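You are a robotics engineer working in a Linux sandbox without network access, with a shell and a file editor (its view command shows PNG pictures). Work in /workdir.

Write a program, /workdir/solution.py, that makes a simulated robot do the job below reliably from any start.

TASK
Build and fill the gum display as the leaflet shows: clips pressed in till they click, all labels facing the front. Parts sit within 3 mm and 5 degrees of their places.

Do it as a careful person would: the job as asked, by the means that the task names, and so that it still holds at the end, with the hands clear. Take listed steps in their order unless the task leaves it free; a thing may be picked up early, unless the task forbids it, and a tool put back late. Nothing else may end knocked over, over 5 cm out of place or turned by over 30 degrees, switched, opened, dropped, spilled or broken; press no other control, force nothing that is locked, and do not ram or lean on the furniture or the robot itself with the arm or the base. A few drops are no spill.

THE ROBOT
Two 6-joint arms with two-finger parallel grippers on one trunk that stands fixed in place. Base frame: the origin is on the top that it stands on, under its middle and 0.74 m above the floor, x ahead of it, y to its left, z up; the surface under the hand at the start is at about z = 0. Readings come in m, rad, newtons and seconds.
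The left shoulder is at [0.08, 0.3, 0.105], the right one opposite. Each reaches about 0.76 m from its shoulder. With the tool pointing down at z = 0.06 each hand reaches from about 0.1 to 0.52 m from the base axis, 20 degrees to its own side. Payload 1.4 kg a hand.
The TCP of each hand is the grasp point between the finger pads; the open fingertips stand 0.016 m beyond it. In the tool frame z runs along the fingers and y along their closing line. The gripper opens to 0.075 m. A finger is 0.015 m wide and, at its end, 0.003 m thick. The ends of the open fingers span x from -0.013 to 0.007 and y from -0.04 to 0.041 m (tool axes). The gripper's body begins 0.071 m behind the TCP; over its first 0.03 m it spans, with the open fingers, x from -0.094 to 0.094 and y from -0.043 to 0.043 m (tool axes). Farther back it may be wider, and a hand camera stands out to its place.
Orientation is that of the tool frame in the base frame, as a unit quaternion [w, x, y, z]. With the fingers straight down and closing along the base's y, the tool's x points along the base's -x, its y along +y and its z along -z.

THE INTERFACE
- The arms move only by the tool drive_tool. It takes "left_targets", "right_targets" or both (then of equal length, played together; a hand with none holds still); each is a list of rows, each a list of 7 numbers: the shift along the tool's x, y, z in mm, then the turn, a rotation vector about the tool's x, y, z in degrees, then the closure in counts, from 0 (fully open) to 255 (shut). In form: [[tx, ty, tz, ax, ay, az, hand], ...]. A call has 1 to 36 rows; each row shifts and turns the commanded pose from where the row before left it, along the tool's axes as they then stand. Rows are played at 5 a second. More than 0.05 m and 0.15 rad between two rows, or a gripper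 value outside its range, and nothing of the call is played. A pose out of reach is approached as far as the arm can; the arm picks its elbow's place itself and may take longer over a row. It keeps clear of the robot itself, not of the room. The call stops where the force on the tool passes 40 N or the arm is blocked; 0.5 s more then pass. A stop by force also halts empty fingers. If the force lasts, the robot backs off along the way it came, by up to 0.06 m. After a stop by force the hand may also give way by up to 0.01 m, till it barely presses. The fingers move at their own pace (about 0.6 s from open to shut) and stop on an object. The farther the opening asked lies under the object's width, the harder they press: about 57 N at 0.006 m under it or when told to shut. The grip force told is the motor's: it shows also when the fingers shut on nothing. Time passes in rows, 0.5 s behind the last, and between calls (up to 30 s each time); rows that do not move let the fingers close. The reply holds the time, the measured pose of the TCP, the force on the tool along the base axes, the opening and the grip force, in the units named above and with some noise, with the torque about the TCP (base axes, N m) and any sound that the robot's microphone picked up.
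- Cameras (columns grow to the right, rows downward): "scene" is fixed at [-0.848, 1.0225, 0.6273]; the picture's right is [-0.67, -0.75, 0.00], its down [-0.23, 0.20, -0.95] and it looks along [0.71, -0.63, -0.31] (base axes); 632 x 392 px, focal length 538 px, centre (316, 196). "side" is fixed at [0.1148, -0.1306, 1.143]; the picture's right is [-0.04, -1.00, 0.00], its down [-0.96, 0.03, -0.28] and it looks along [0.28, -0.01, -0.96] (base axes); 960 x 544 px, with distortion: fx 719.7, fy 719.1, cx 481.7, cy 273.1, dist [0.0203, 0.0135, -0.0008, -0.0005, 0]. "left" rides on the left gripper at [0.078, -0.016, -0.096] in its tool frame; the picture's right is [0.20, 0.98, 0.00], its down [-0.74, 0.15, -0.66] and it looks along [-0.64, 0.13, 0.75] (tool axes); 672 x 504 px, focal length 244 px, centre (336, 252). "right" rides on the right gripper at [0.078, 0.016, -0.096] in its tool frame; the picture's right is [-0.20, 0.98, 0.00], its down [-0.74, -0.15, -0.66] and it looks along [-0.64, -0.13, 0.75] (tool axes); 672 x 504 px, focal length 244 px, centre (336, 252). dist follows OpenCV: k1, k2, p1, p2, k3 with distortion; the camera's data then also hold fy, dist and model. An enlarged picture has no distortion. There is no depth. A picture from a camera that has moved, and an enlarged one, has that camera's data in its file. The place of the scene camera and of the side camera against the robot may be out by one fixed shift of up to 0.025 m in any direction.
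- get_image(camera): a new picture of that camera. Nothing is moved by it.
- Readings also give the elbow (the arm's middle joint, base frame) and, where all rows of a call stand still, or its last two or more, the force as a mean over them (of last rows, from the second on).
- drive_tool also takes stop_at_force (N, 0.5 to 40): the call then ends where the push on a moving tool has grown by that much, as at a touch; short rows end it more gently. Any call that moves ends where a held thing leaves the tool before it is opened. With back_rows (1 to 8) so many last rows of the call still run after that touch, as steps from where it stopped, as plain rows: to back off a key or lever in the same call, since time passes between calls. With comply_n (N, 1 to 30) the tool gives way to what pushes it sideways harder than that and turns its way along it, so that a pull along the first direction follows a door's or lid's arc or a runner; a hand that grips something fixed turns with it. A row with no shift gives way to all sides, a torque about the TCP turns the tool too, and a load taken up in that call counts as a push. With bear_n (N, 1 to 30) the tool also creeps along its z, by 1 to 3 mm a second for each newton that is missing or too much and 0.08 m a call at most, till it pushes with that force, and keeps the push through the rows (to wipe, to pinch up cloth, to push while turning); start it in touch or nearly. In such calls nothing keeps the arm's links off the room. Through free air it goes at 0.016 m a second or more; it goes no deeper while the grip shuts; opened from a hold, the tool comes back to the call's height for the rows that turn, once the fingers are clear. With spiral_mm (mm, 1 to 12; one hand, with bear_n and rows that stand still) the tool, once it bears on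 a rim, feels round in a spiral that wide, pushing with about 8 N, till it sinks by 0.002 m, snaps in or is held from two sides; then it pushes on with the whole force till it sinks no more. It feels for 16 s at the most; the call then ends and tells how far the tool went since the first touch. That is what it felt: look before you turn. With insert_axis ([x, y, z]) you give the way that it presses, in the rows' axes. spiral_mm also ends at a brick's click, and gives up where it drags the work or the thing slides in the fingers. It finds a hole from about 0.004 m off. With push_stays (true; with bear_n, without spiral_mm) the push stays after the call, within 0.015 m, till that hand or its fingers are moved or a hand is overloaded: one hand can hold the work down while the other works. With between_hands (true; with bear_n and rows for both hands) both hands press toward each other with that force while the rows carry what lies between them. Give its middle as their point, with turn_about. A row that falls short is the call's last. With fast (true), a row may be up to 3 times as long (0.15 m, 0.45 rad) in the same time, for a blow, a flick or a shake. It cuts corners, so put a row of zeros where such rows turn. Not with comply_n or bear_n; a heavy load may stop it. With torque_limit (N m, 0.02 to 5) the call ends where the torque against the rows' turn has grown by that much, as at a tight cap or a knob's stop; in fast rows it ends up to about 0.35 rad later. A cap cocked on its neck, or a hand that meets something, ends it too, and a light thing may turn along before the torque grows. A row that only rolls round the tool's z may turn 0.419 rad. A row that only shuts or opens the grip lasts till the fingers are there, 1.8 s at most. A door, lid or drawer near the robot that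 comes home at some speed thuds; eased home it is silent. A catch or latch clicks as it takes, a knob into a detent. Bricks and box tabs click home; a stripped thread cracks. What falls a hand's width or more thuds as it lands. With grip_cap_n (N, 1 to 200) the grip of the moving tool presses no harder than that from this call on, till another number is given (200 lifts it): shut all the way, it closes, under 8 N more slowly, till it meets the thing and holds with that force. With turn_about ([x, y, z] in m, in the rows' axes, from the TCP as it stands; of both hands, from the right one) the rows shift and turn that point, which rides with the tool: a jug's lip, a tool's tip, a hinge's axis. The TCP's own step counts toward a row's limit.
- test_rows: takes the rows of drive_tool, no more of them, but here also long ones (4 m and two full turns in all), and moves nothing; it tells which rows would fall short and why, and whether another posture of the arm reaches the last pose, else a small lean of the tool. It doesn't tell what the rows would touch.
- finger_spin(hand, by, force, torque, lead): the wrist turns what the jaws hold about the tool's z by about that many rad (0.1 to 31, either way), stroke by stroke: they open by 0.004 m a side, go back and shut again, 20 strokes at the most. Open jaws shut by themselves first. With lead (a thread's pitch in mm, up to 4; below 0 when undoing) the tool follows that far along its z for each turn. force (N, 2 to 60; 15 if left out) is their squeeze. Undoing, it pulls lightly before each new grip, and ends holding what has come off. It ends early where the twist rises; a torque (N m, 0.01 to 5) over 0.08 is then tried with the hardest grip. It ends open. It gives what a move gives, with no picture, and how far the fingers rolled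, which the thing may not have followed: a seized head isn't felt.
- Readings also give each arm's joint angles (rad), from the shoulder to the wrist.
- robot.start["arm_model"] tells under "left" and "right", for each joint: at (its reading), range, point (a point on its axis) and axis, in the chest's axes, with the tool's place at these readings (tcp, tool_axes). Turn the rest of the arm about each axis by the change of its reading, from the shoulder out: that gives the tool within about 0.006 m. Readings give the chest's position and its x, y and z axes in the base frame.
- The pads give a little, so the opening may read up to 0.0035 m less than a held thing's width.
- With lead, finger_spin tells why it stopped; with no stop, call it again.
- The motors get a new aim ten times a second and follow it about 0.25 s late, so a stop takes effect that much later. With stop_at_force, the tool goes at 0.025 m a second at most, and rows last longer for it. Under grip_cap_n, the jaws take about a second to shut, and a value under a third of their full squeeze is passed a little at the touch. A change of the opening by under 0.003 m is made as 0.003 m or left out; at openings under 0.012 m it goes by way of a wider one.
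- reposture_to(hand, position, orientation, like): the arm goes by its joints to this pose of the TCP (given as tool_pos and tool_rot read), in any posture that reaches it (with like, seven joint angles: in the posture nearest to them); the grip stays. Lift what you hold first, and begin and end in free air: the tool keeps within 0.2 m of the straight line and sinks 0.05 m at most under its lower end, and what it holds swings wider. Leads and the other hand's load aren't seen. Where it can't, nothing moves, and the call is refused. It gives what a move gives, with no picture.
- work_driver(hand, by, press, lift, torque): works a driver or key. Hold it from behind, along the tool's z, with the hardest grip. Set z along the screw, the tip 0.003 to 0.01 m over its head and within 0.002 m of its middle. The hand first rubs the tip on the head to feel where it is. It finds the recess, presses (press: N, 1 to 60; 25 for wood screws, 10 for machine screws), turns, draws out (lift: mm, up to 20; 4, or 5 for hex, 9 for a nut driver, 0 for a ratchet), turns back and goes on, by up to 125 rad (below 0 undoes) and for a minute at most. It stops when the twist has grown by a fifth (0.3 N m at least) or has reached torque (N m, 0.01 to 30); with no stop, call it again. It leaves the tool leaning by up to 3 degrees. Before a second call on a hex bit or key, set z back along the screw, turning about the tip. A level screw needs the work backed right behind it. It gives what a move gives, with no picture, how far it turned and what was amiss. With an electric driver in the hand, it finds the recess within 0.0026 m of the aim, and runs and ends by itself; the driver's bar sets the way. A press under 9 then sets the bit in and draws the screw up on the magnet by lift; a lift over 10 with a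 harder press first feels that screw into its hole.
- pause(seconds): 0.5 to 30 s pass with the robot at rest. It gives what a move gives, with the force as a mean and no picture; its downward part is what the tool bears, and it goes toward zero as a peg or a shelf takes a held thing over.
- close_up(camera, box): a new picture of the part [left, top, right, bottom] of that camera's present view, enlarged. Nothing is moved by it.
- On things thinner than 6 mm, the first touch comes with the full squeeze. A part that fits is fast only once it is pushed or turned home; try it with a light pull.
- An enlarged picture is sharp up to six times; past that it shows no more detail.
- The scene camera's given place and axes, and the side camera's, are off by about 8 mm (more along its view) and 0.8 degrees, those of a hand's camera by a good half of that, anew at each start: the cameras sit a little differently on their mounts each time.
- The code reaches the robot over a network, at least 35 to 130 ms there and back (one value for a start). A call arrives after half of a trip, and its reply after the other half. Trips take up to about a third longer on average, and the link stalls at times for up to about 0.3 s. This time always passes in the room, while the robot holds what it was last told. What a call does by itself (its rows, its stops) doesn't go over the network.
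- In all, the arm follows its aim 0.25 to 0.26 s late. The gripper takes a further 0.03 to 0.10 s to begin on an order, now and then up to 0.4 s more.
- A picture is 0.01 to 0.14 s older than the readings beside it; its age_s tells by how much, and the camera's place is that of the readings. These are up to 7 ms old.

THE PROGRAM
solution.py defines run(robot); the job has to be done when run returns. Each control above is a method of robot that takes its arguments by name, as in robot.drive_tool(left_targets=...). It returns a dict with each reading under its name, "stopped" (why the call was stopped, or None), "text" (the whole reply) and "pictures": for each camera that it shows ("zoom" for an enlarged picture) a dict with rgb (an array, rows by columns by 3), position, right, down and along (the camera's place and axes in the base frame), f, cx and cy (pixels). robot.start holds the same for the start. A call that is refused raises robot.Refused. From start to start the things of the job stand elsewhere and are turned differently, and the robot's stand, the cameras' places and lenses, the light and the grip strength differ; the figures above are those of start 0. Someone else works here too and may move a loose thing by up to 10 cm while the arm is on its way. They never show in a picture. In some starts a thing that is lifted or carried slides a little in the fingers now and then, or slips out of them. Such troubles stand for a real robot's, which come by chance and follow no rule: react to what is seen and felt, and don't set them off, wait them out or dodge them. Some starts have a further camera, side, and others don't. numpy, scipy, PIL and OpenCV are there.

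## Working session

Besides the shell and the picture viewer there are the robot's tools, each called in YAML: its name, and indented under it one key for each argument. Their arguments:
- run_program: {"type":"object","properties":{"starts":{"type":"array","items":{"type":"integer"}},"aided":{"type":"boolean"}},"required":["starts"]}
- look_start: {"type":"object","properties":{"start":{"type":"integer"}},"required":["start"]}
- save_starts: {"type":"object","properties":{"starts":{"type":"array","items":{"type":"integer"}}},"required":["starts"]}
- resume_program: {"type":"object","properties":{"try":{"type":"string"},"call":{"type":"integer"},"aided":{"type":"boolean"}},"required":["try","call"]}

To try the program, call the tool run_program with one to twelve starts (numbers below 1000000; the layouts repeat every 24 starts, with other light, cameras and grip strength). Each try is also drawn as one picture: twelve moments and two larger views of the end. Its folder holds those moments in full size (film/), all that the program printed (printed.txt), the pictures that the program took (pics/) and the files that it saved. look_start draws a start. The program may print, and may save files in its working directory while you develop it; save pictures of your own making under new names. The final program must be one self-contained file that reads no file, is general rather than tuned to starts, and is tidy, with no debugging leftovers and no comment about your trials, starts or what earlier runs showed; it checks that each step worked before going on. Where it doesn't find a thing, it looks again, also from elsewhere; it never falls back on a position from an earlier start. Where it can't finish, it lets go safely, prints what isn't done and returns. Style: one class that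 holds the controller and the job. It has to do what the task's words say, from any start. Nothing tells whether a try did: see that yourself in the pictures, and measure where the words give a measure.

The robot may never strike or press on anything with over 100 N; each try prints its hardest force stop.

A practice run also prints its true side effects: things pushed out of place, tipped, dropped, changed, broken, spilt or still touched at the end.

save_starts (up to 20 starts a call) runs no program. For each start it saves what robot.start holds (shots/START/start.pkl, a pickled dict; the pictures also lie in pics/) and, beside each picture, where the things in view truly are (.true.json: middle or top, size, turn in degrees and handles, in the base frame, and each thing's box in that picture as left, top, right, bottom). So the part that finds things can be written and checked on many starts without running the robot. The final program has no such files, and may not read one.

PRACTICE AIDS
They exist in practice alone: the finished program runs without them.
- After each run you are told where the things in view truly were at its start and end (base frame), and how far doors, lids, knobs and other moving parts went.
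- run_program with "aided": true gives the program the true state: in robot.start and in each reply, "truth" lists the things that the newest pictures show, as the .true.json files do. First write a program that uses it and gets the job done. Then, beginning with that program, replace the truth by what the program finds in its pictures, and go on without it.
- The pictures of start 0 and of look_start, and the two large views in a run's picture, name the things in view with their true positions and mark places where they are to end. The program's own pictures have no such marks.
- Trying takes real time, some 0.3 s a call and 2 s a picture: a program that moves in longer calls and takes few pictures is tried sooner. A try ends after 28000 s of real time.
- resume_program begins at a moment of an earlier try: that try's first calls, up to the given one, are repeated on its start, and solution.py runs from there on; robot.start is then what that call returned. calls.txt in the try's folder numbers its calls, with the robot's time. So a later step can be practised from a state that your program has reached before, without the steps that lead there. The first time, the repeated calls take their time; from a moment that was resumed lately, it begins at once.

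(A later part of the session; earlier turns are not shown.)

```bash
cd /workdir && ls && wc -l src/* && cat mk.sh
```

```text
arms.pkl
ba.py
basefit.pkl
basefit.py
cal.pkl
cases_base.pkl
cases_divider.pkl
cases_pot.pkl
cases_pusher.pkl
cases_rail.pkl
cases_sign.pkl
cases_ticket.pkl
data.py
dump.py
dv.py
grect.py
kin0.py
kinfit.py
mk.sh
mont.py
pics
rect.py
runs
shots
solution.py
src
start0
t1.py
t2.py
t_mount.py
tab.py
tr.py
v
  174 src/a_geo.py
  201 src/b_shapes.py
  270 src/c_vision.py
   52 src/d_cal.py
   29 src/dev.py
   40 src/e1.py
   18 src/e2.py
   18 src/e3.py
  180 src/e_space.py
   29 src/f_grips.py
   47 src/kin.py
   25 src/vis0.py
   21 src/x1.py
   53 src/x2.py
   23 src/x3.py
   86 src/x_exp.py
 1266 total
cat src/a_geo.py src/b_shapes.py src/c_vision.py src/d_cal.py src/e_space.py "$@" > solution.py
```

```bash
cd /workdir && cat src/a_geo.py src/b_shapes.py
```

```text
"""Builds and fills the gum display with two arms, guided by the hand cameras."""

from itertools import product
from types import SimpleNamespace as Record

import cv2
import numpy as np
from scipy.spatial import ConvexHull
from scipy.spatial.distance import cdist
from scipy.spatial.transform import Rotation

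MM = 1e-3
DEG = np.pi / 180
X, Y, Z = np.eye(3)


# ---------------------------------------------------------------- poses

def rot(vector):
    """Rotation matrices of rotation vectors, for any leading shape."""
    vector = np.asarray(vector, float)
    return Rotation.from_rotvec(vector.reshape(-1, 3)).as_matrix().reshape(vector.shape + (3,))


def rotvec(R):
    return Rotation.from_matrix(R.reshape(-1, 3, 3)).as_rotvec().reshape(R.shape[:-1])


def pose(R=np.eye(3), p=(0, 0, 0)):
    R, p = np.asarray(R), np.asarray(p)
    T = np.zeros(np.broadcast_shapes(R.shape[:-2], p.shape[:-1]) + (4, 4))
    T[..., :3, :3], T[..., :3, 3], T[..., 3, 3] = R, p, 1
    return T


def shift(p):
    return pose(p=p)


def turn(axis, angle, p=(0, 0, 0)):
    """Poses at p that are turned about the coordinate axis with this number."""
    angle = np.asarray(angle, float)
    i, j = (axis + 1) % 3, (axis + 2) % 3
    R = np.zeros(angle.shape + (3, 3))
    R[..., axis, axis] = 1
    R[..., i, i] = R[..., j, j] = np.cos(angle)
    R[..., j, i] = np.sin(angle)
    R[..., i, j] = -R[..., j, i]
    return pose(R, p)


def inv(T):
    R = np.swapaxes(T[..., :3, :3], -1, -2)
    return pose(R, -(R @ T[..., :3, 3:])[..., 0])


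def apply(T, points):
    """Points carried by one pose, or by each of many."""
    if T.ndim == 2:
        return np.asarray(points) @ T[:3, :3].T + T[:3, 3]
    return points @ np.swapaxes(T[..., :3, :3], -1, -2) + T[..., None, :3, 3]


def norm(v):
    return np.linalg.norm(v, axis=-1)


def unit(v):
    return v / np.maximum(norm(v), 1e-12)[..., None]


def dot(a, b):
    return (a * b).sum(-1)


def gap(A, B, point=(0, 0, 0)):
    """Shift of a body's point and the body's turn that lead from pose B to pose A."""
    moved = ((A - B) @ np.append(point, 1))[..., :3]
    return np.concatenate([moved, rotvec(A[..., :3, :3] @ np.swapaxes(B[..., :3, :3], -1, -2))], -1)


def nudge(T, step, point=(0, 0, 0)):
    """The inverse of gap: pose T, turned about its point and shifted."""
    centre = apply(T, point)
    return pose(rot(step[..., 3:]), centre + step[..., :3]) @ shift(-centre) @ T


def spread(shifts, turns, axes=np.eye(3)):
    """Covariance of a pose from its deviations (mm, degrees) along the given axes."""
    root = np.kron(np.eye(2), axes) * np.r_[np.ones(3) * shifts * MM, np.ones(3) * turns * DEG]
    return root @ root.T


# ---------------------------------------------------------------- the arms

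SIDE = {"left": 1.0, "right": -1.0}
OTHER = {"left": "right", "right": "left"}
UPPER_ARM = 0.264
FOREARM = np.array([0.245, 0, 0.06])
WRIST_LINK = 0.074
SHOULDER_OUT = 0.02
WRIST_TO_TCP = np.array([0.044, 0, 0.1663])
JOINT_LOW = np.array([-2.5, -1.53, 0.3, -1.535, -1.535, -2.059])
JOINT_HIGH = np.array([2.5, 2.05, 3.05, 1.535, 1.535, 2.059])
FULL_OPENING = 0.075
FINGER_TIP = 0.0157
POINT_DOWN = turn(1, np.pi)


def arm_root(hand):
    return np.array([0.06, 0.3 * SIDE[hand], 0.105])


def links(hand, q):
    """Frames of the upper arm, the forearm, the wrist link and the tool."""
    upper = turn(2, q[..., 0], arm_root(hand)) @ turn(1, q[..., 1], SHOULDER_OUT * X)
    fore = upper @ turn(1, q[..., 2] - np.pi / 2, UPPER_ARM * Z)
    wrist = fore @ turn(1, q[..., 3] - np.pi / 2, FOREARM)
    tool = wrist @ turn(0, -q[..., 4], -WRIST_LINK * Z) @ POINT_DOWN @ turn(2, q[..., 5])
    return upper, fore, wrist, tool @ shift(WRIST_TO_TCP)


def forward(hand, q):
    return links(hand, q)[3]


def inverse(hand, T):
    """Joint angles, elbow up, of tool poses; NaN where the arm is too short."""
    R = T[..., :3, :3]
    wrist = T[..., :3, 3] - R @ WRIST_TO_TCP - arm_root(hand)
    yaw = np.arctan2(wrist[..., 1], wrist[..., 0])
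    c, s = np.cos(yaw)[..., None], np.sin(yaw)[..., None]
    ahead, across = c * R[..., 0, :] + s * R[..., 1, :], c * R[..., 1, :] - s * R[..., 0, :]
    pitch = np.arctan2(-ahead[..., 2], -R[..., 2, 2])
    out = np.hypot(wrist[..., 0], wrist[..., 1]) - SHOULDER_OUT + WRIST_LINK * np.sin(pitch)
    up = wrist[..., 2] + WRIST_LINK * np.cos(pitch)
    fore = norm(FOREARM)
    cosine = (out ** 2 + up ** 2 - UPPER_ARM ** 2 - fore ** 2) / (2 * UPPER_ARM * fore)
    bend = np.arccos(np.where(abs(cosine) <= 1, cosine, np.nan))
    shoulder = np.arctan2(out, up) - np.arctan2(fore * np.sin(bend), UPPER_ARM + fore * cosine)
    elbow = bend + np.arctan2(FOREARM[2], FOREARM[0])
    return np.stack([yaw, shoulder, elbow, pitch + np.pi - shoulder - elbow,
                     -np.arcsin(across[..., 2].clip(-1, 1)),
                     np.arctan2(across[..., 0], across[..., 1])], -1)


def slack(q):
    """How far the joints are from their nearest limit; negative where out of reach."""
    return np.nan_to_num(np.minimum(q - JOINT_LOW, JOINT_HIGH - q).min(-1), nan=-1.0)


def jacobian(hand, q, point=(0, 0, 0)):
    return gap(forward(hand, q + 1e-5 * np.eye(6)), forward(hand, q), point).T / 1e-5


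def weight_torques(q):
    """Rough torques (N m) of the arm's own weight at its joints."""
    fore, pitch = q[..., 1] + q[..., 2] - np.pi / 2, q[..., 1:4].sum(-1) - np.pi
    torques = np.zeros(q.shape)
    torques[..., 4] = -0.5 * np.cos(pitch) * np.sin(q[..., 4])
    torques[..., 3] = 0.2 * np.cos(pitch) - (0.95 + 0.5 * np.cos(q[..., 4])) * np.sin(pitch)
    torques[..., 2] = torques[..., 3] + 4.5 * np.cos(fore) + 1.3 * np.sin(fore)
    torques[..., 1] = torques[..., 2] + 7.6 * np.sin(q[..., 1])
    return torques


def nominal_mount(hand):
    """Pose of a hand's camera in its tool frame, as the readings have it."""
    side = SIDE[hand]
    along = unit(np.array([-0.643, 0.1325 * side, 0.7544]))
    right = unit(np.cross(along, Z))
    return pose(np.c_[right, np.cross(along, right), along], [0.078, -0.016 * side, -0.096])


# ---------------------------------------------------------------- shapes (built in mm)

def block(xs, ys, zs):
    return np.array(list(product(xs, ys, zs)), float)


def slab(length, width, low, high, x=0.0, y=0.0):
    return block((x - length / 2, x + length / 2), (y - width / 2, y + width / 2), (low, high))


def foot(length, width, height, chamfer, x=0.0):
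    return np.r_[slab(length, width, chamfer, height, x),
                 slab(length - 2 * chamfer, width - 2 * chamfer, 0, chamfer, x)[::2]]


def lathe(profile, sides=36):
    angles = np.arange(sides) * 2 * np.pi / sides
    return np.array([[r * np.cos(a), r * np.sin(a), z] for r, z in profile for a in angles])


def edge_samples(a, b, normals, spans, outward, kind, step, lift=(0, 0, 0)):
    """Rows of: point, tangent, two face normals, two face spans, outward, probe point, kind."""
    a, b = np.asarray(a, float), np.asarray(b, float)
    count = max(1, round(norm(b - a) / step))
    points = a + np.outer((np.arange(count) + 0.5) / count, b - a)
    fixed = np.r_[unit(b - a), np.ravel(normals), np.ravel(spans) * MM, unit(np.asarray(outward, float))]
    return np.c_[points * MM, np.tile(fixed, (count, 1)), (points + lift) * MM, np.full(count, kind)]


PLAIN, TINTED, BORDER, FLOOR = range(4)


def solid_edges(vertices, kind, step):
    """Edge samples of a convex solid."""
    hull = ConvexHull(vertices)
    rows = []
    for i, (corners, neighbours) in enumerate(zip(hull.simplices, hull.neighbors)):
        for k, j in enumerate(neighbours):
            faces = hull.equations[[i, j]]
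            a, b = vertices[np.delete(corners, k)]
            if j < i or faces[0, :3] @ faces[1, :3] > 0.9999 or norm(b - a) < 0.7 * step:
                continue
            along, spans = unit(b - a), []
            for face in faces:
                reach = vertices[abs(vertices @ face[:3] + face[3]) < 0.05] - a
                reach -= np.outer(reach @ along, along)
                spans.append(reach[norm(reach).argmax()])
            rows.append(edge_samples(a, b, faces[:, :3], spans, faces[:, :3].sum(0), kind, step))
    return rows


def print_edge(a, b, normal, outward, step=3):
    """Edge samples of the border of a printed patch."""
    wide = 20 * np.asarray(outward, float)
    return edge_samples(a, b, [normal, normal], [wide, wide], outward, BORDER, step, 0.5 * normal)


def hole_edges(x, y, length, width, top, depth, floor=True):
    rows = []
    for normal, along, reach, half in ((X, Y, length, width), (Y, X, width, length)):
        for wall in (normal, -normal):
            middle = np.array([x, y, top]) - wall * reach / 2
            a, b = middle - along * (half / 2 - 1), middle + along * (half / 2 - 1)
            down = -depth * Z
            rows.append(edge_samples(a, b, [Z, wall], [-20 * wall, down], -wall, BORDER, 4))
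            if floor:
                rows.append(edge_samples(a + down, b + down, [Z, wall], [10 * wall, -down], wall,
                                         FLOOR, 4, 3 * wall - down))
    return rows


def half_spaces(vertices):
    return np.unique(ConvexHull(vertices).equations.round(6), axis=0) * [1, 1, 1, MM]


def make_shape(tinted, plain=(), marks=(), step=3):
    """A union of convex solids; the tinted ones have the colour that the thing is known by."""
    solids = [*tinted, *plain]
    rows = list(marks)
    for k, solid in enumerate(solids):
        rows += solid_edges(solid, TINTED if k < len(tinted) else PLAIN, step)
    corners = np.concatenate(solids) * MM
    centre = (corners.min(0) + corners.max(0)) / 2
    return Record(edges=np.concatenate(rows), hulls=[half_spaces(s) for s in solids],
                  solids=[s * MM for s in solids], tinted=len(tinted), corners=corners, centre=centre,
                  radius=norm(corners - centre).max())


BASE_TOP = 14.0
POCKET_DEPTH = 4.7
SOCKET_TOP = 38.0
SOCKET_Y = 92.0
LANES = {"mint": -66.0, "strawberry": 0.0, "lemon": 66.0}


def base_shape(depth=POCKET_DEPTH, play=1.1, sy=SOCKET_Y, so=18.8, si=10.8, top=BASE_TOP):
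    pockets = [(x, 10, 14, 120) for x in (-99, -33, 33, 99)] + [(0, -62, 212, 14)]
    pockets += [(x, y, *size) for x in LANES.values() for y, size in ((59, (30, 24)), (-90, (48, 14)))]
    marks = [row for x, y, length, width in pockets
             for row in hole_edges(x, y, length + play, width + play, top, depth)]
    marks += [row for x in (-66, 66) for row in hole_edges(x, sy, si, si, SOCKET_TOP, 20, False)]
    sockets = [slab(so, so, top, SOCKET_TOP, x, sy) for x in (-66, 66)]
    return make_shape([slab(236, 212, 0, top), *sockets], marks=marks, step=4)


def divider_shape(h=4.8, c=1.2, t=2.6, r=7.8, l=120.0):
    arc = np.linspace(0, np.pi / 2, 5)
    blade = np.array([[s * (l / 2 - r + r * np.cos(a)), y, 40 - r + r * np.sin(a)]
                      for s in (-1, 1) for y in (-t / 2, t / 2) for a in arc])
    return make_shape([foot(120, 14, h, c), np.r_[blade, slab(l, t, h, 20)[::2]]])


def rail_shape(h=4.8, c=1.2, t=2.5, l=212.0):
    return make_shape([foot(212, 14, h, c), slab(l, t, h, 26)])


def ticket_shape(h=4.8, c=1.2, t=3.4, l=47.7, y=0.9, top=31.0):
    return make_shape([foot(48, 14, h, c), slab(l, t, h, top, 0, y)], step=2)


def pusher_shape(h=4.8, c=1.2, t=2.4, l=29.7, r=8.0, cl=14.0, cy=0.0, cz=13.0, top=58.0):
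    coil = lathe([(r, -cl / 2), (r, cl / 2)], 16)[:, [2, 0, 1]] + [0, cy, cz]
    return make_shape([foot(30, 24, h, c), slab(l, t, h, top, 0, t / 2 - 12)], [coil], step=2)


def pot_shape(rl=22.5, zl=61.0, b=2.0, rb=23.0, bb=3.0, half=60.0, z0=20.0, z1=55.0, top=76.0):
    def ray(angle):
        return np.array([np.sin(angle), -np.cos(angle), 0])

    marks = []
    for middle in (0, np.pi):
        angles = middle + np.linspace(-half, half, 13) * DEG
        for angle, side in ((angles[0], -1), (angles[-1], 1)):
            marks.append(print_edge(rb * ray(angle) + z0 * Z, rb * ray(angle) + z1 * Z, ray(angle),
                                    side * np.cross(Z, ray(angle)), 1.5))
        for a, b_ in zip(angles, angles[1:]):
            marks += [print_edge(rb * ray(a) + z * Z, rb * ray(b_) + z * Z, ray((a + b_) / 2), way)
                      for z, way in ((z0, -Z), (z1, Z))]
    lid = lathe([(rl, zl), (rl, top - b), (rl - 0.13 * b, top - 0.5 * b), (rl - 0.5 * b, top - 0.13 * b), (rl - b, top)])
    body = lathe([(rb - bb, 0), (rb - 0.5 * bb, 0.13 * bb), (rb - 0.13 * bb, 0.5 * bb), (rb, bb), (rb, zl - 4), (rl - 0.5, zl)])
    return make_shape([lid], [body], marks)


def sign_shape(t=4.0, low=120.0, ptop=122.0, p=10.0, m=1.0, c=1.5):
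    left, right, top, face = m - 95, 95 - m, 170 - m, -t / 2
    marks = [print_edge([left, face, top], [right, face, top], -Y, Z)]
    marks += [print_edge([x, face, 135], [x, face, top], -Y, np.sign(x) * X) for x in (left, right)]
    return make_shape([], [slab(190, t, low, 170)] + [foot(p, p, ptop, c, x) for x in (-66, 66)], marks)


def holder_shape(l=170.0, w=34.0, h=28.0):
    return make_shape([slab(l, w, 0, h)], step=5)


def carton_shape(l=190.0, w=130.0, h=100.0):
    return make_shape([slab(l, w, 0, h)], step=8)


FINGER_SECTIONS = ((15.7, 5.0, -6.7, 0, 2.85, 2.0), (-11.8, 6.4, -27.7, 0, 6.6, 5.0),
                   (-31.7, 6.2, -47.2, 1.8, 15.0, 12.0), (-51, 7.4, -92, 3.4, 27, 20), (-62, 7.5, -95, 3.6, 27, 20))


def finger_solids(opening, count=4):
    """Both fingers from their sections: z, the two ends in x, the inner face, the outer at each end."""
    solids = []
    for side in (1, -1):
        rings = [np.array([[x0, inner, z], [x1, inner, z], [x0, y0, z], [x1, y1, z]]) + Y * opening / MM / 2
                 for z, x0, x1, inner, y0, y1 in FINGER_SECTIONS[:count + 1]]
        solids += [np.r_[a, b] * [1, side, 1] for a, b in zip(rings, rings[1:])]
    return solids


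def fingers_shape(opening):
    shape = make_shape(finger_solids(opening, 2), step=1)
    height, slope = shape.edges[:, 2], shape.edges[:, 5]
    shape.edges, shape.centre = shape.edges[(height > -0.03) & ((abs(slope) > 0.1) | (height > 0))], np.zeros(3)
    return shape


def gripper_solids(opening):
    reach = max(44, opening / MM / 2 + 28)
    solids = [*finger_solids(opening), block((8, -95), (-reach, reach), (-62, -71)),
              block((8, -95), (-44, 44), (-71, -88)), block((-15, -73), (-29, 29), (-88, -200))]
    return [solid * MM for solid in solids]


def rest_poses(shape):
    """The ways in which a shape can lie on the table, with its centre over the origin."""
    weight = np.average([solid.mean(0) for solid in shape.solids], 0, [ConvexHull(s).volume for s in shape.solids])
    planes, poses = half_spaces(shape.corners / MM), []
    for plane in planes:
        normal = plane[:3]
        beneath = weight - normal * (normal @ weight + plane[3])
        along = unit(X - normal * normal[0]) if abs(normal[0]) < 0.9 else Z
        R = np.array([along, np.cross(along, normal), -normal])
        ring = beneath + 2.5 * MM * np.r_[R[:2], -R[:2]]
        if (ring @ planes[:, :3].T + planes[:, 3]).max() < 1e-6:
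            poses.append(pose(R, [*-(R @ shape.centre)[:2], -plane[3]]))
    return poses
```

```bash
cd /workdir && cat src/c_vision.py src/d_cal.py
```

```text
# ---------------------------------------------------------------- vision

def project(view, points):
    """Pixels of points that are given in the camera's frame."""
    return points[..., :2] / np.maximum(points[..., 2:], 1e-3) * view.focal + view.centre


def rays(view, pixels):
    """Directions, in the view's outer frame, in which pixels look."""
    flat = (np.asarray(pixels, float) - view.centre) / view.focal
    return np.concatenate([flat, np.ones(flat.shape[:-1] + (1,))], -1) @ view.pose[:3, :3].T


def on_level(view, pixels, height):
    ray, eye = rays(view, pixels), view.pose[:3, 3]
    return eye + ray * (height - eye[2]) / np.minimum(ray[..., 2:], -1e-3)


def in_picture(view, pixels, border=3):
    return ((pixels > border) & (pixels < np.array(view.rgb.shape[1::-1]) - 1 - border)).all(-1)


def sample(image, pixels):
    grid = pixels.reshape(len(pixels), -1, 2).astype(np.float32)
    values = cv2.remap(image, grid, None, cv2.INTER_LINEAR, borderMode=cv2.BORDER_REPLICATE)
    return values.reshape(pixels.shape[:-1] + image.shape[2:])


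def blur(image, sigma):
    if sigma > 4 and min(image.shape[:2]) > 16:
        small = cv2.resize(image, None, fx=0.5, fy=0.5, interpolation=cv2.INTER_AREA)
        return cv2.resize(blur(small, sigma / 2), image.shape[1::-1])
    return cv2.GaussianBlur(image, (0, 0), sigma)


def paint(view, solids, T, mask=None):
    """Marks the pixels that convex solids at pose T cover."""
    if mask is None:
        mask = np.zeros(view.rgb.shape[:2], np.uint8)
    near = 0.01
    for solid in solids:
        points = apply(inv(view.pose) @ T, solid)
        front, back = points[points[:, 2] > near], points[points[:, 2] <= near]
        if len(front):
            share = (front[:, None, 2:] - near) / (front[:, None, 2:] - back[:, 2:])
            cuts = (front[:, None] + share * (back - front[:, None])).reshape(-1, 3)
            pixels = project(view, np.r_[front, cuts]).clip(-2e4, 2e4)
            cv2.fillConvexPoly(mask, cv2.convexHull(pixels.round().astype(np.int32)), 1)
    return mask


def behind(hull, eye, points, grow=-1e-4):
    """Whether a convex solid lies between the eye and each point."""
    start = hull[:, :3] @ eye + hull[:, 3] - grow
    rate = (points - eye) @ hull[:, :3].T
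    cross = -start / np.where(abs(rate) < 1e-12, 1e-12, rate)
    return np.where(rate <= -1e-12, cross, 0).max(1) < np.where(rate > -1e-12, cross, 1).min(1).clip(max=1)


def tones(view):
    """Lightness, redness and blueness of each pixel against the table's colour."""
    if view.tones is None:
        ratio = np.log((blur(view.rgb, 0.7) / view.table + 0.06) / 1.06).astype(np.float32)
        red, green, blue = cv2.split(ratio)
        view.tones = (red + green + blue) / 3, red - green, blue - green
    return view.tones


def above(value, level, width):
    return np.clip((value - level) / width + 0.5, 0, 1)


def colour_map(view, colour):
    """How much each pixel looks like the named colour, from 0 to 1."""
    light, red, blue = tones(view)
    rules = {
        "table": lambda: above(-abs(blue - red / 2), -0.09, 0.05) * above(-abs(red), -0.09, 0.05) * above(light, -0.5, 0.2),
        "white": lambda: above(blue - red / 2 + 0.2 * light.clip(-0.1, 0.3), 0.085, 0.08)
        * above(light, -0.55, 0.2) * above(-abs(red), -0.2, 0.1),
        "grey": lambda: above(blue - red / 2, 0.14, 0.08) * above(-abs(red + 0.08), -0.14, 0.08)
        * above(-light, 0.1, 0.15) * above(light, -0.85, 0.2),
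        "dark": lambda: above(-light, 0.6, 1.2),
        "black": lambda: above(-light, 0.72, 0.35) * above(-abs(red + 0.05), -0.22, 0.1),
        "teal": lambda: above(-red, 0.4, 0.3) * above(blue, 0.0, 0.1),
        "mint": lambda: above(-red, 0.35, 0.3) * above(-blue, 0.0, 0.1),
        "strawberry": lambda: above(red, 0.22, 0.2) * above(blue, 0.12, 0.1),
        "lemon": lambda: above(-blue - red, 0.33, 0.3) * above(red, -0.15, 0.1),
        "brown": lambda: above(red, 0.14, 0.1) * above(-blue, 0.06, 0.1) * above(blue + red, -0.25, 0.15),
    }
    if colour not in view.maps:
        view.maps[colour] = rules[colour]().astype(np.float32)
    return view.maps[colour]


def outline(shape, T, view, covered):
    """The edge samples of a shape at pose T that a view shows, with their pixels and normals."""
    to_camera = inv(view.pose) @ T
    eye = inv(to_camera)[:3, 3]
    edges = shape.edges
    facing = [dot(edges[:, k:k + 3], eye - edges[:, :3]) > 0 for k in (6, 9)]
    kind = edges[:, 24]
    rim = (facing[0] ^ facing[1]) & (kind != FLOOR)
    sharp = (dot(edges[:, 6:9], edges[:, 9:12]) < 0.8) | (kind == BORDER)
    seen = apply(to_camera, edges[:, :3])
    pixels = project(view, seen)
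    keep = (rim | facing[0] & facing[1] & sharp) & (seen[:, 2] > 0.02) & in_picture(view, pixels)
    column, row = pixels[keep].round().astype(int).T
    keep[keep] = covered[row, column] == 0
    for hull in shape.hulls:
        keep[keep] = ~behind(hull, eye, edges[keep, 21:24])
    edges, pixels, rim, kind, depth = edges[keep], pixels[keep], rim[keep], kind[keep], seen[keep, 2]

    def moved(vectors):
        return project(view, apply(to_camera, edges[:, :3] + vectors)) - pixels

    along = moved(1e-4 * edges[:, 3:6])
    normals = unit(along)[:, ::-1] * [1, -1]
    normals *= np.where(dot(normals, moved(1e-4 * edges[:, 18:21])) < 0, -1, 1)[:, None]
    narrow = np.any([front[keep] & (abs(dot(normals, moved(edges[:, k:k + 3]))) < 2.5)
                     for front, k in zip(facing, (12, 15))], 0)
    signed = rim & (kind == TINTED)
    beyond = eye + 3 * rays(view, pixels + 2 * normals) @ T[:3, :3]
    for hull in shape.hulls[:shape.tinted]:
        signed[signed] = ~behind(hull, eye, beyond[signed])
    keep = (rim | ~narrow) & (norm(along) * depth > 0.25e-4 * view.focal)
    return Record(points=edges[keep, :3], pixels=pixels[keep], normals=normals[keep], rim=rim[keep],
                  signed=(signed | (kind >= BORDER))[keep], view=view)


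def thinned(lines, count):
    pick = np.linspace(0, len(lines.points) - 1, min(count, len(lines.points))).astype(int)
    return Record(**{k: v if k == "view" else v[pick] for k, v in vars(lines).items()})


def line_jacobian(lines, T, centre):
    """How far each edge sample moves along its normal (pixels) as the pose is nudged."""
    view = lines.view
    points = apply(T, lines.points)
    seen = apply(inv(view.pose), points)
    slope = np.c_[lines.normals, -dot(lines.normals, seen[:, :2]) / seen[:, 2]] * view.focal / seen[:, 2:]
    slope = slope @ view.pose[:3, :3].T
    return np.c_[slope, np.cross(points - apply(T, centre), slope)]


def contrast_image(view):
    """Brightness and two stretched colour differences, in units of the table's brightness."""
    if "contrast" not in view.maps:
        mix = np.array([[0.33, 0.34, 0.33], [0.9, -0.9, 0], [-0.6, -0.6, 1.2]]) / view.table
        view.maps["contrast"] = blur(cv2.transform(view.rgb, mix), 0.7)
    return view.maps["contrast"]


def edge_field(view, colour):
    """Thin edges by their doubled direction, and the slope of a colour's map."""
    if "edges" not in view.maps:
        image = contrast_image(view)
        dx, dy = cv2.Sobel(image, -1, 1, 0) / 8, cv2.Sobel(image, -1, 0, 1) / 8
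        total = np.ones((1, 3), np.float32)
        cosine, sine = cv2.transform(dx * dx - dy * dy, total), cv2.transform(2 * dx * dy, total)
        power, angle = cv2.cartToPolar(cosine, sine)
        strength = np.sqrt(power)
        gx, gy = cv2.polarToCart(strength * 4000, angle / 2)
        ridge = cv2.Canny(gx.astype(np.int16), gy.astype(np.int16), 24, 24, L2gradient=True) > 0
        weight = ridge / (power + (0.008 + 0.014 * image[..., 0].clip(0, 1)) ** 2)
        view.maps["edges"] = [cosine * weight, sine * weight]
    tint = colour_map(view, colour)
    return cv2.merge(view.maps["edges"] + [cv2.Sobel(tint, -1, 1, 0) / 8, cv2.Sobel(tint, -1, 0, 1) / 8])


def search(shape, colour, guess, prior, sights, rng):
    """Coarse-to-fine random search for the pose whose edges agree best with the pictures."""
    root = np.linalg.cholesky(prior)
    steps = 1.3 * rng.standard_normal((900, 6))
    steps[0] = 0
    best, sigma = guess, None
    fields = [edge_field(view, colour) for view, _ in sights]
    while sigma is None or sigma > 0.9:
        seen = [(thinned(outline(shape, best, *sight), 160), field) for sight, field in zip(sights, fields)]
        seen = [(lines, field) for lines, field in seen if len(lines.points) > 5]
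        if not seen:
            break
        J = np.concatenate([line_jacobian(lines, best, shape.centre) for lines, _ in seen]) @ root
        motion = J.T @ J / len(J)
        if sigma is None:
            sigma = np.clip(np.sqrt(np.trace(motion)) / 3, 1.6, 14)
        else:
            jitter = np.linalg.cholesky(np.linalg.inv(motion / sigma ** 2 + 6 * np.eye(6)))
            noise = rng.standard_normal((16 * len(steps), 6)) @ jitter.T
            steps = np.r_[steps, np.repeat(steps, 16, 0) + noise * rng.uniform(0.3, 1.5, (len(noise), 1))]
        poses = nudge(guess, steps @ root.T, shape.centre)
        score = -0.004 * dot(steps, steps)
        for lines, field in seen:
            pixels = project(lines.view, apply(inv(lines.view.pose) @ poses, lines.points))
            low = np.maximum(pixels.min((0, 1)) - 3 * sigma, 0).astype(int)
            high = np.minimum(pixels.max((0, 1)) + 3 * sigma + 2, 1e4).astype(int)
            patch = np.tanh(blur(field[low[1]:high[1], low[0]:high[0]], sigma) * np.float32(2.5 * sigma))
            nx, ny = lines.normals.T
            wanted = np.c_[nx * nx - ny * ny, 2 * nx * ny, -1.5 * lines.normals * lines.signed[:, None]]
            agreement = np.einsum("hnc,nc->hn", sample(patch, pixels - low), wanted.astype(np.float32))
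            score += (agreement * in_picture(lines.view, pixels, 0)).sum(1) / len(J)
        order = np.argsort(-score)[:20]
        steps, best = steps[order], poses[order[0]]
        sigma /= 1.35
    return best


def nearest_edges(lines, reach):
    """Offset along each normal to the likeliest edge nearby, and how clear that edge is."""
    offsets = np.arange(-reach - 1.5, reach + 1.51, 0.5)
    across = lines.pixels[:, None] + lines.normals[:, None] * offsets[:, None]
    along = (lines.normals[:, ::-1] * [1, -1])[:, None]
    profile = sum(sample(contrast_image(lines.view), across + k * along) for k in (-1.5, 0, 1.5)) / 3
    slope = norm(profile[:, 2:] - profile[:, :-2])
    before, middle, after, offsets = slope[:, :-2], slope[:, 1:-1], slope[:, 2:], offsets[2:-2]
    floor = 0.006 + 0.012 * profile[..., 0].mean(1, keepdims=True).clip(0, 1)
    clarity = ((middle >= before) & (middle >= after)) * middle ** 2 / (middle ** 2 + floor ** 2)
    pick = np.arange(len(slope)), (clarity * middle ** 0.3 * np.exp(-(offsets / reach) ** 2)).argmax(1)
    bend = np.minimum(before[pick] - 2 * middle[pick] + after[pick], -1e-9)
    return offsets[pick[1]] + (0.25 * (before[pick] - after[pick]) / bend).clip(-0.3, 0.3), clarity[pick]


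def refine(shape, start, guess, prior, sights):
    """Robust least-squares fit of a shape's edges, held to the guess by the prior."""
    T, stiffness = start, np.linalg.inv(prior)
    for reach in (4, 3, 2.5, 2, 2):
        seen = [lines for lines in (outline(shape, T, *sight) for sight in sights) if len(lines.points) > 5]
        if not seen:
            return Record(pose=guess, quality=0.0, count=0, covariance=prior, information=0 * prior)
        J = np.concatenate([line_jacobian(lines, T, shape.centre) for lines in seen])
        offset, clarity = np.concatenate([nearest_edges(lines, reach) for lines in seen], 1)
        scale = np.maximum(reach / 2.5, 0.3 * MM * norm(J[:, :3]))
        pull, step = stiffness @ gap(guess, T, shape.centre), np.zeros(6)
        for _ in range(5):
            weight = clarity / (1 + ((offset - J @ step) / scale) ** 2) ** 2 / scale ** 2
            information = J.T @ (J * weight[:, None])
            step = np.linalg.solve(information + stiffness, J.T @ (weight * offset) + pull)
        T = nudge(T, step, shape.centre)
    quality = np.mean(clarity * np.exp(-0.5 * ((offset - J @ step) / scale) ** 2))
    return Record(pose=T, quality=quality, count=len(J), information=information,
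                  covariance=np.linalg.inv(information + stiffness))


def table_colour(views):
    """The yellowest of the colours that fill much of the table in these pictures."""
    logs = []
    for view in views:
        grid = np.mgrid[0:view.rgb.shape[1]:4, 0:view.rgb.shape[0] * 2 // 3:4].reshape(2, -1).T
        x, y, _ = on_level(view, grid, 0).T
        column, row = grid[(x > 0.05) & (x < 0.5) & (abs(y) < 0.55)].T
        logs.append(np.log(blur(view.rgb, 1.5)[row, column] + 1))
    logs = np.concatenate(logs)
    logs = logs[logs[:, 1] > np.median(logs[:, 1]) - 0.4]
    hues = logs[:, ::2] - logs[:, 1:2]
    seeds = hues[::max(1, len(hues) // 400)]
    near = cdist(seeds, hues) < 0.025
    common = near.sum(1) > 0.4 * near.sum(1).max()
    hue = seeds[np.where(common, seeds[:, 0] - seeds[:, 1], -9).argmax()]
    for _ in range(8):
        near = norm(hues - hue) < 0.035
        hue = hues[near].mean(0)
    return np.exp(np.median(logs[near], 0)) - 1


def exposed(table, rgb):
    """The table's colour at the exposure of this picture."""
    ratio = np.log((blur(rgb, 1.5)[::4, ::4].reshape(-1, 3) + 1) / (table + 1))
    alike = (np.ptp(ratio, axis=1) < 0.05) & (abs(ratio[:, 1]) < 0.5)
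    return table * np.exp(np.percentile(ratio[alike, 1], 55)) if alike.mean() > 0.03 else table


# ---------------------------------------------------------------- the arms' own errors

# Deviations to expect of: joint offsets, sag per N m, play, and the camera's seat against its first fit.
ERROR_SPREAD = np.r_[[2.0] * 6, 0.08, 0.1, 0.3, 0.3, 0.1, 0.1, 0.15, 0.15] * DEG


def true_joints(errors, q):
    """Where the joints really stand at these readings."""
    values = errors[..., None, :14] * ERROR_SPREAD
    torque = weight_torques(np.atleast_2d(q))[..., 1:5]
    true = q + values[..., :6]
    true[..., 1:5] += values[..., 6:10] * (torque - [2, 4, 0, 0]) + values[..., 10:] * np.tanh(torque / 0.1)
    return true if q.ndim > 1 else true[..., 0, :]


def true_mount(arm, errors):
    return inv(nudge(arm.fingers.pose, errors[..., 14:] @ arm.fingers.root.T)) @ nominal_mount(arm.hand)


def calibrate(arms, sightings, base):
    """Fits each arm's errors and the base's pose to all sightings of the base; returns that pose."""
    def misfit(x):
        parts = [x[:, 3:]]
        for k, arm in enumerate(arms.values()):
            errors, own = x[:, 3 + 20 * k:23 + 20 * k], [s for s in sightings if s.hand == arm.hand]
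            if own:
                q, seen, weights = (np.array([getattr(s, name) for s in own]) for name in ("q", "seen", "weights"))
                found = forward(arm.hand, true_joints(errors, q)) @ true_mount(arm, errors)[:, None] @ seen
                wrong = gap(found, (base @ turn(2, x[:, 2] * DEG, x[:, :3] * [MM, MM, 0]))[:, None])
                wrong = (weights @ wrong[..., None])[..., 0]
                parts.append((wrong / np.sqrt(1 + dot(wrong, wrong)[0, :, None] / tolerance)).reshape(len(x), -1))
        return np.concatenate(parts, 1)

    x = np.concatenate([np.zeros(3), *(arm.errors for arm in arms.values())])
    for tolerance in (1e3, 100, 30, 15, 15):
        rows = misfit(x + 1e-3 * np.eye(44, 43, -1))
        x -= np.linalg.lstsq((rows[1:] - rows[0]).T / 1e-3, rows[0], rcond=None)[0]
    for arm, errors in zip(arms.values(), x[3:].reshape(2, 20)):
        arm.errors, arm.mount = errors, true_mount(arm, errors)
    return base @ turn(2, x[2] * DEG, x[:3] * [MM, MM, 0])


def sighting(view, fit, centre):
    """A fit of the base, kept in the camera's frame and weighted by how far it can be trusted."""
    lever = np.eye(6)
    lever[:3, 3:] = np.cross(fit.pose[:3, :3] @ centre, np.eye(3)).T
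    J = jacobian(view.hand, view.q, apply(inv(forward(view.hand, view.q)), fit.pose[:3, 3]))
    covariance = 4 * lever @ fit.covariance @ lever.T + (0.07 * DEG) ** 2 * J @ J.T + spread(0.3, 0.05)
    return Record(hand=view.hand, q=view.q, seen=inv(view.pose) @ fit.pose,
                  weights=np.linalg.inv(np.linalg.cholesky(covariance)))
```

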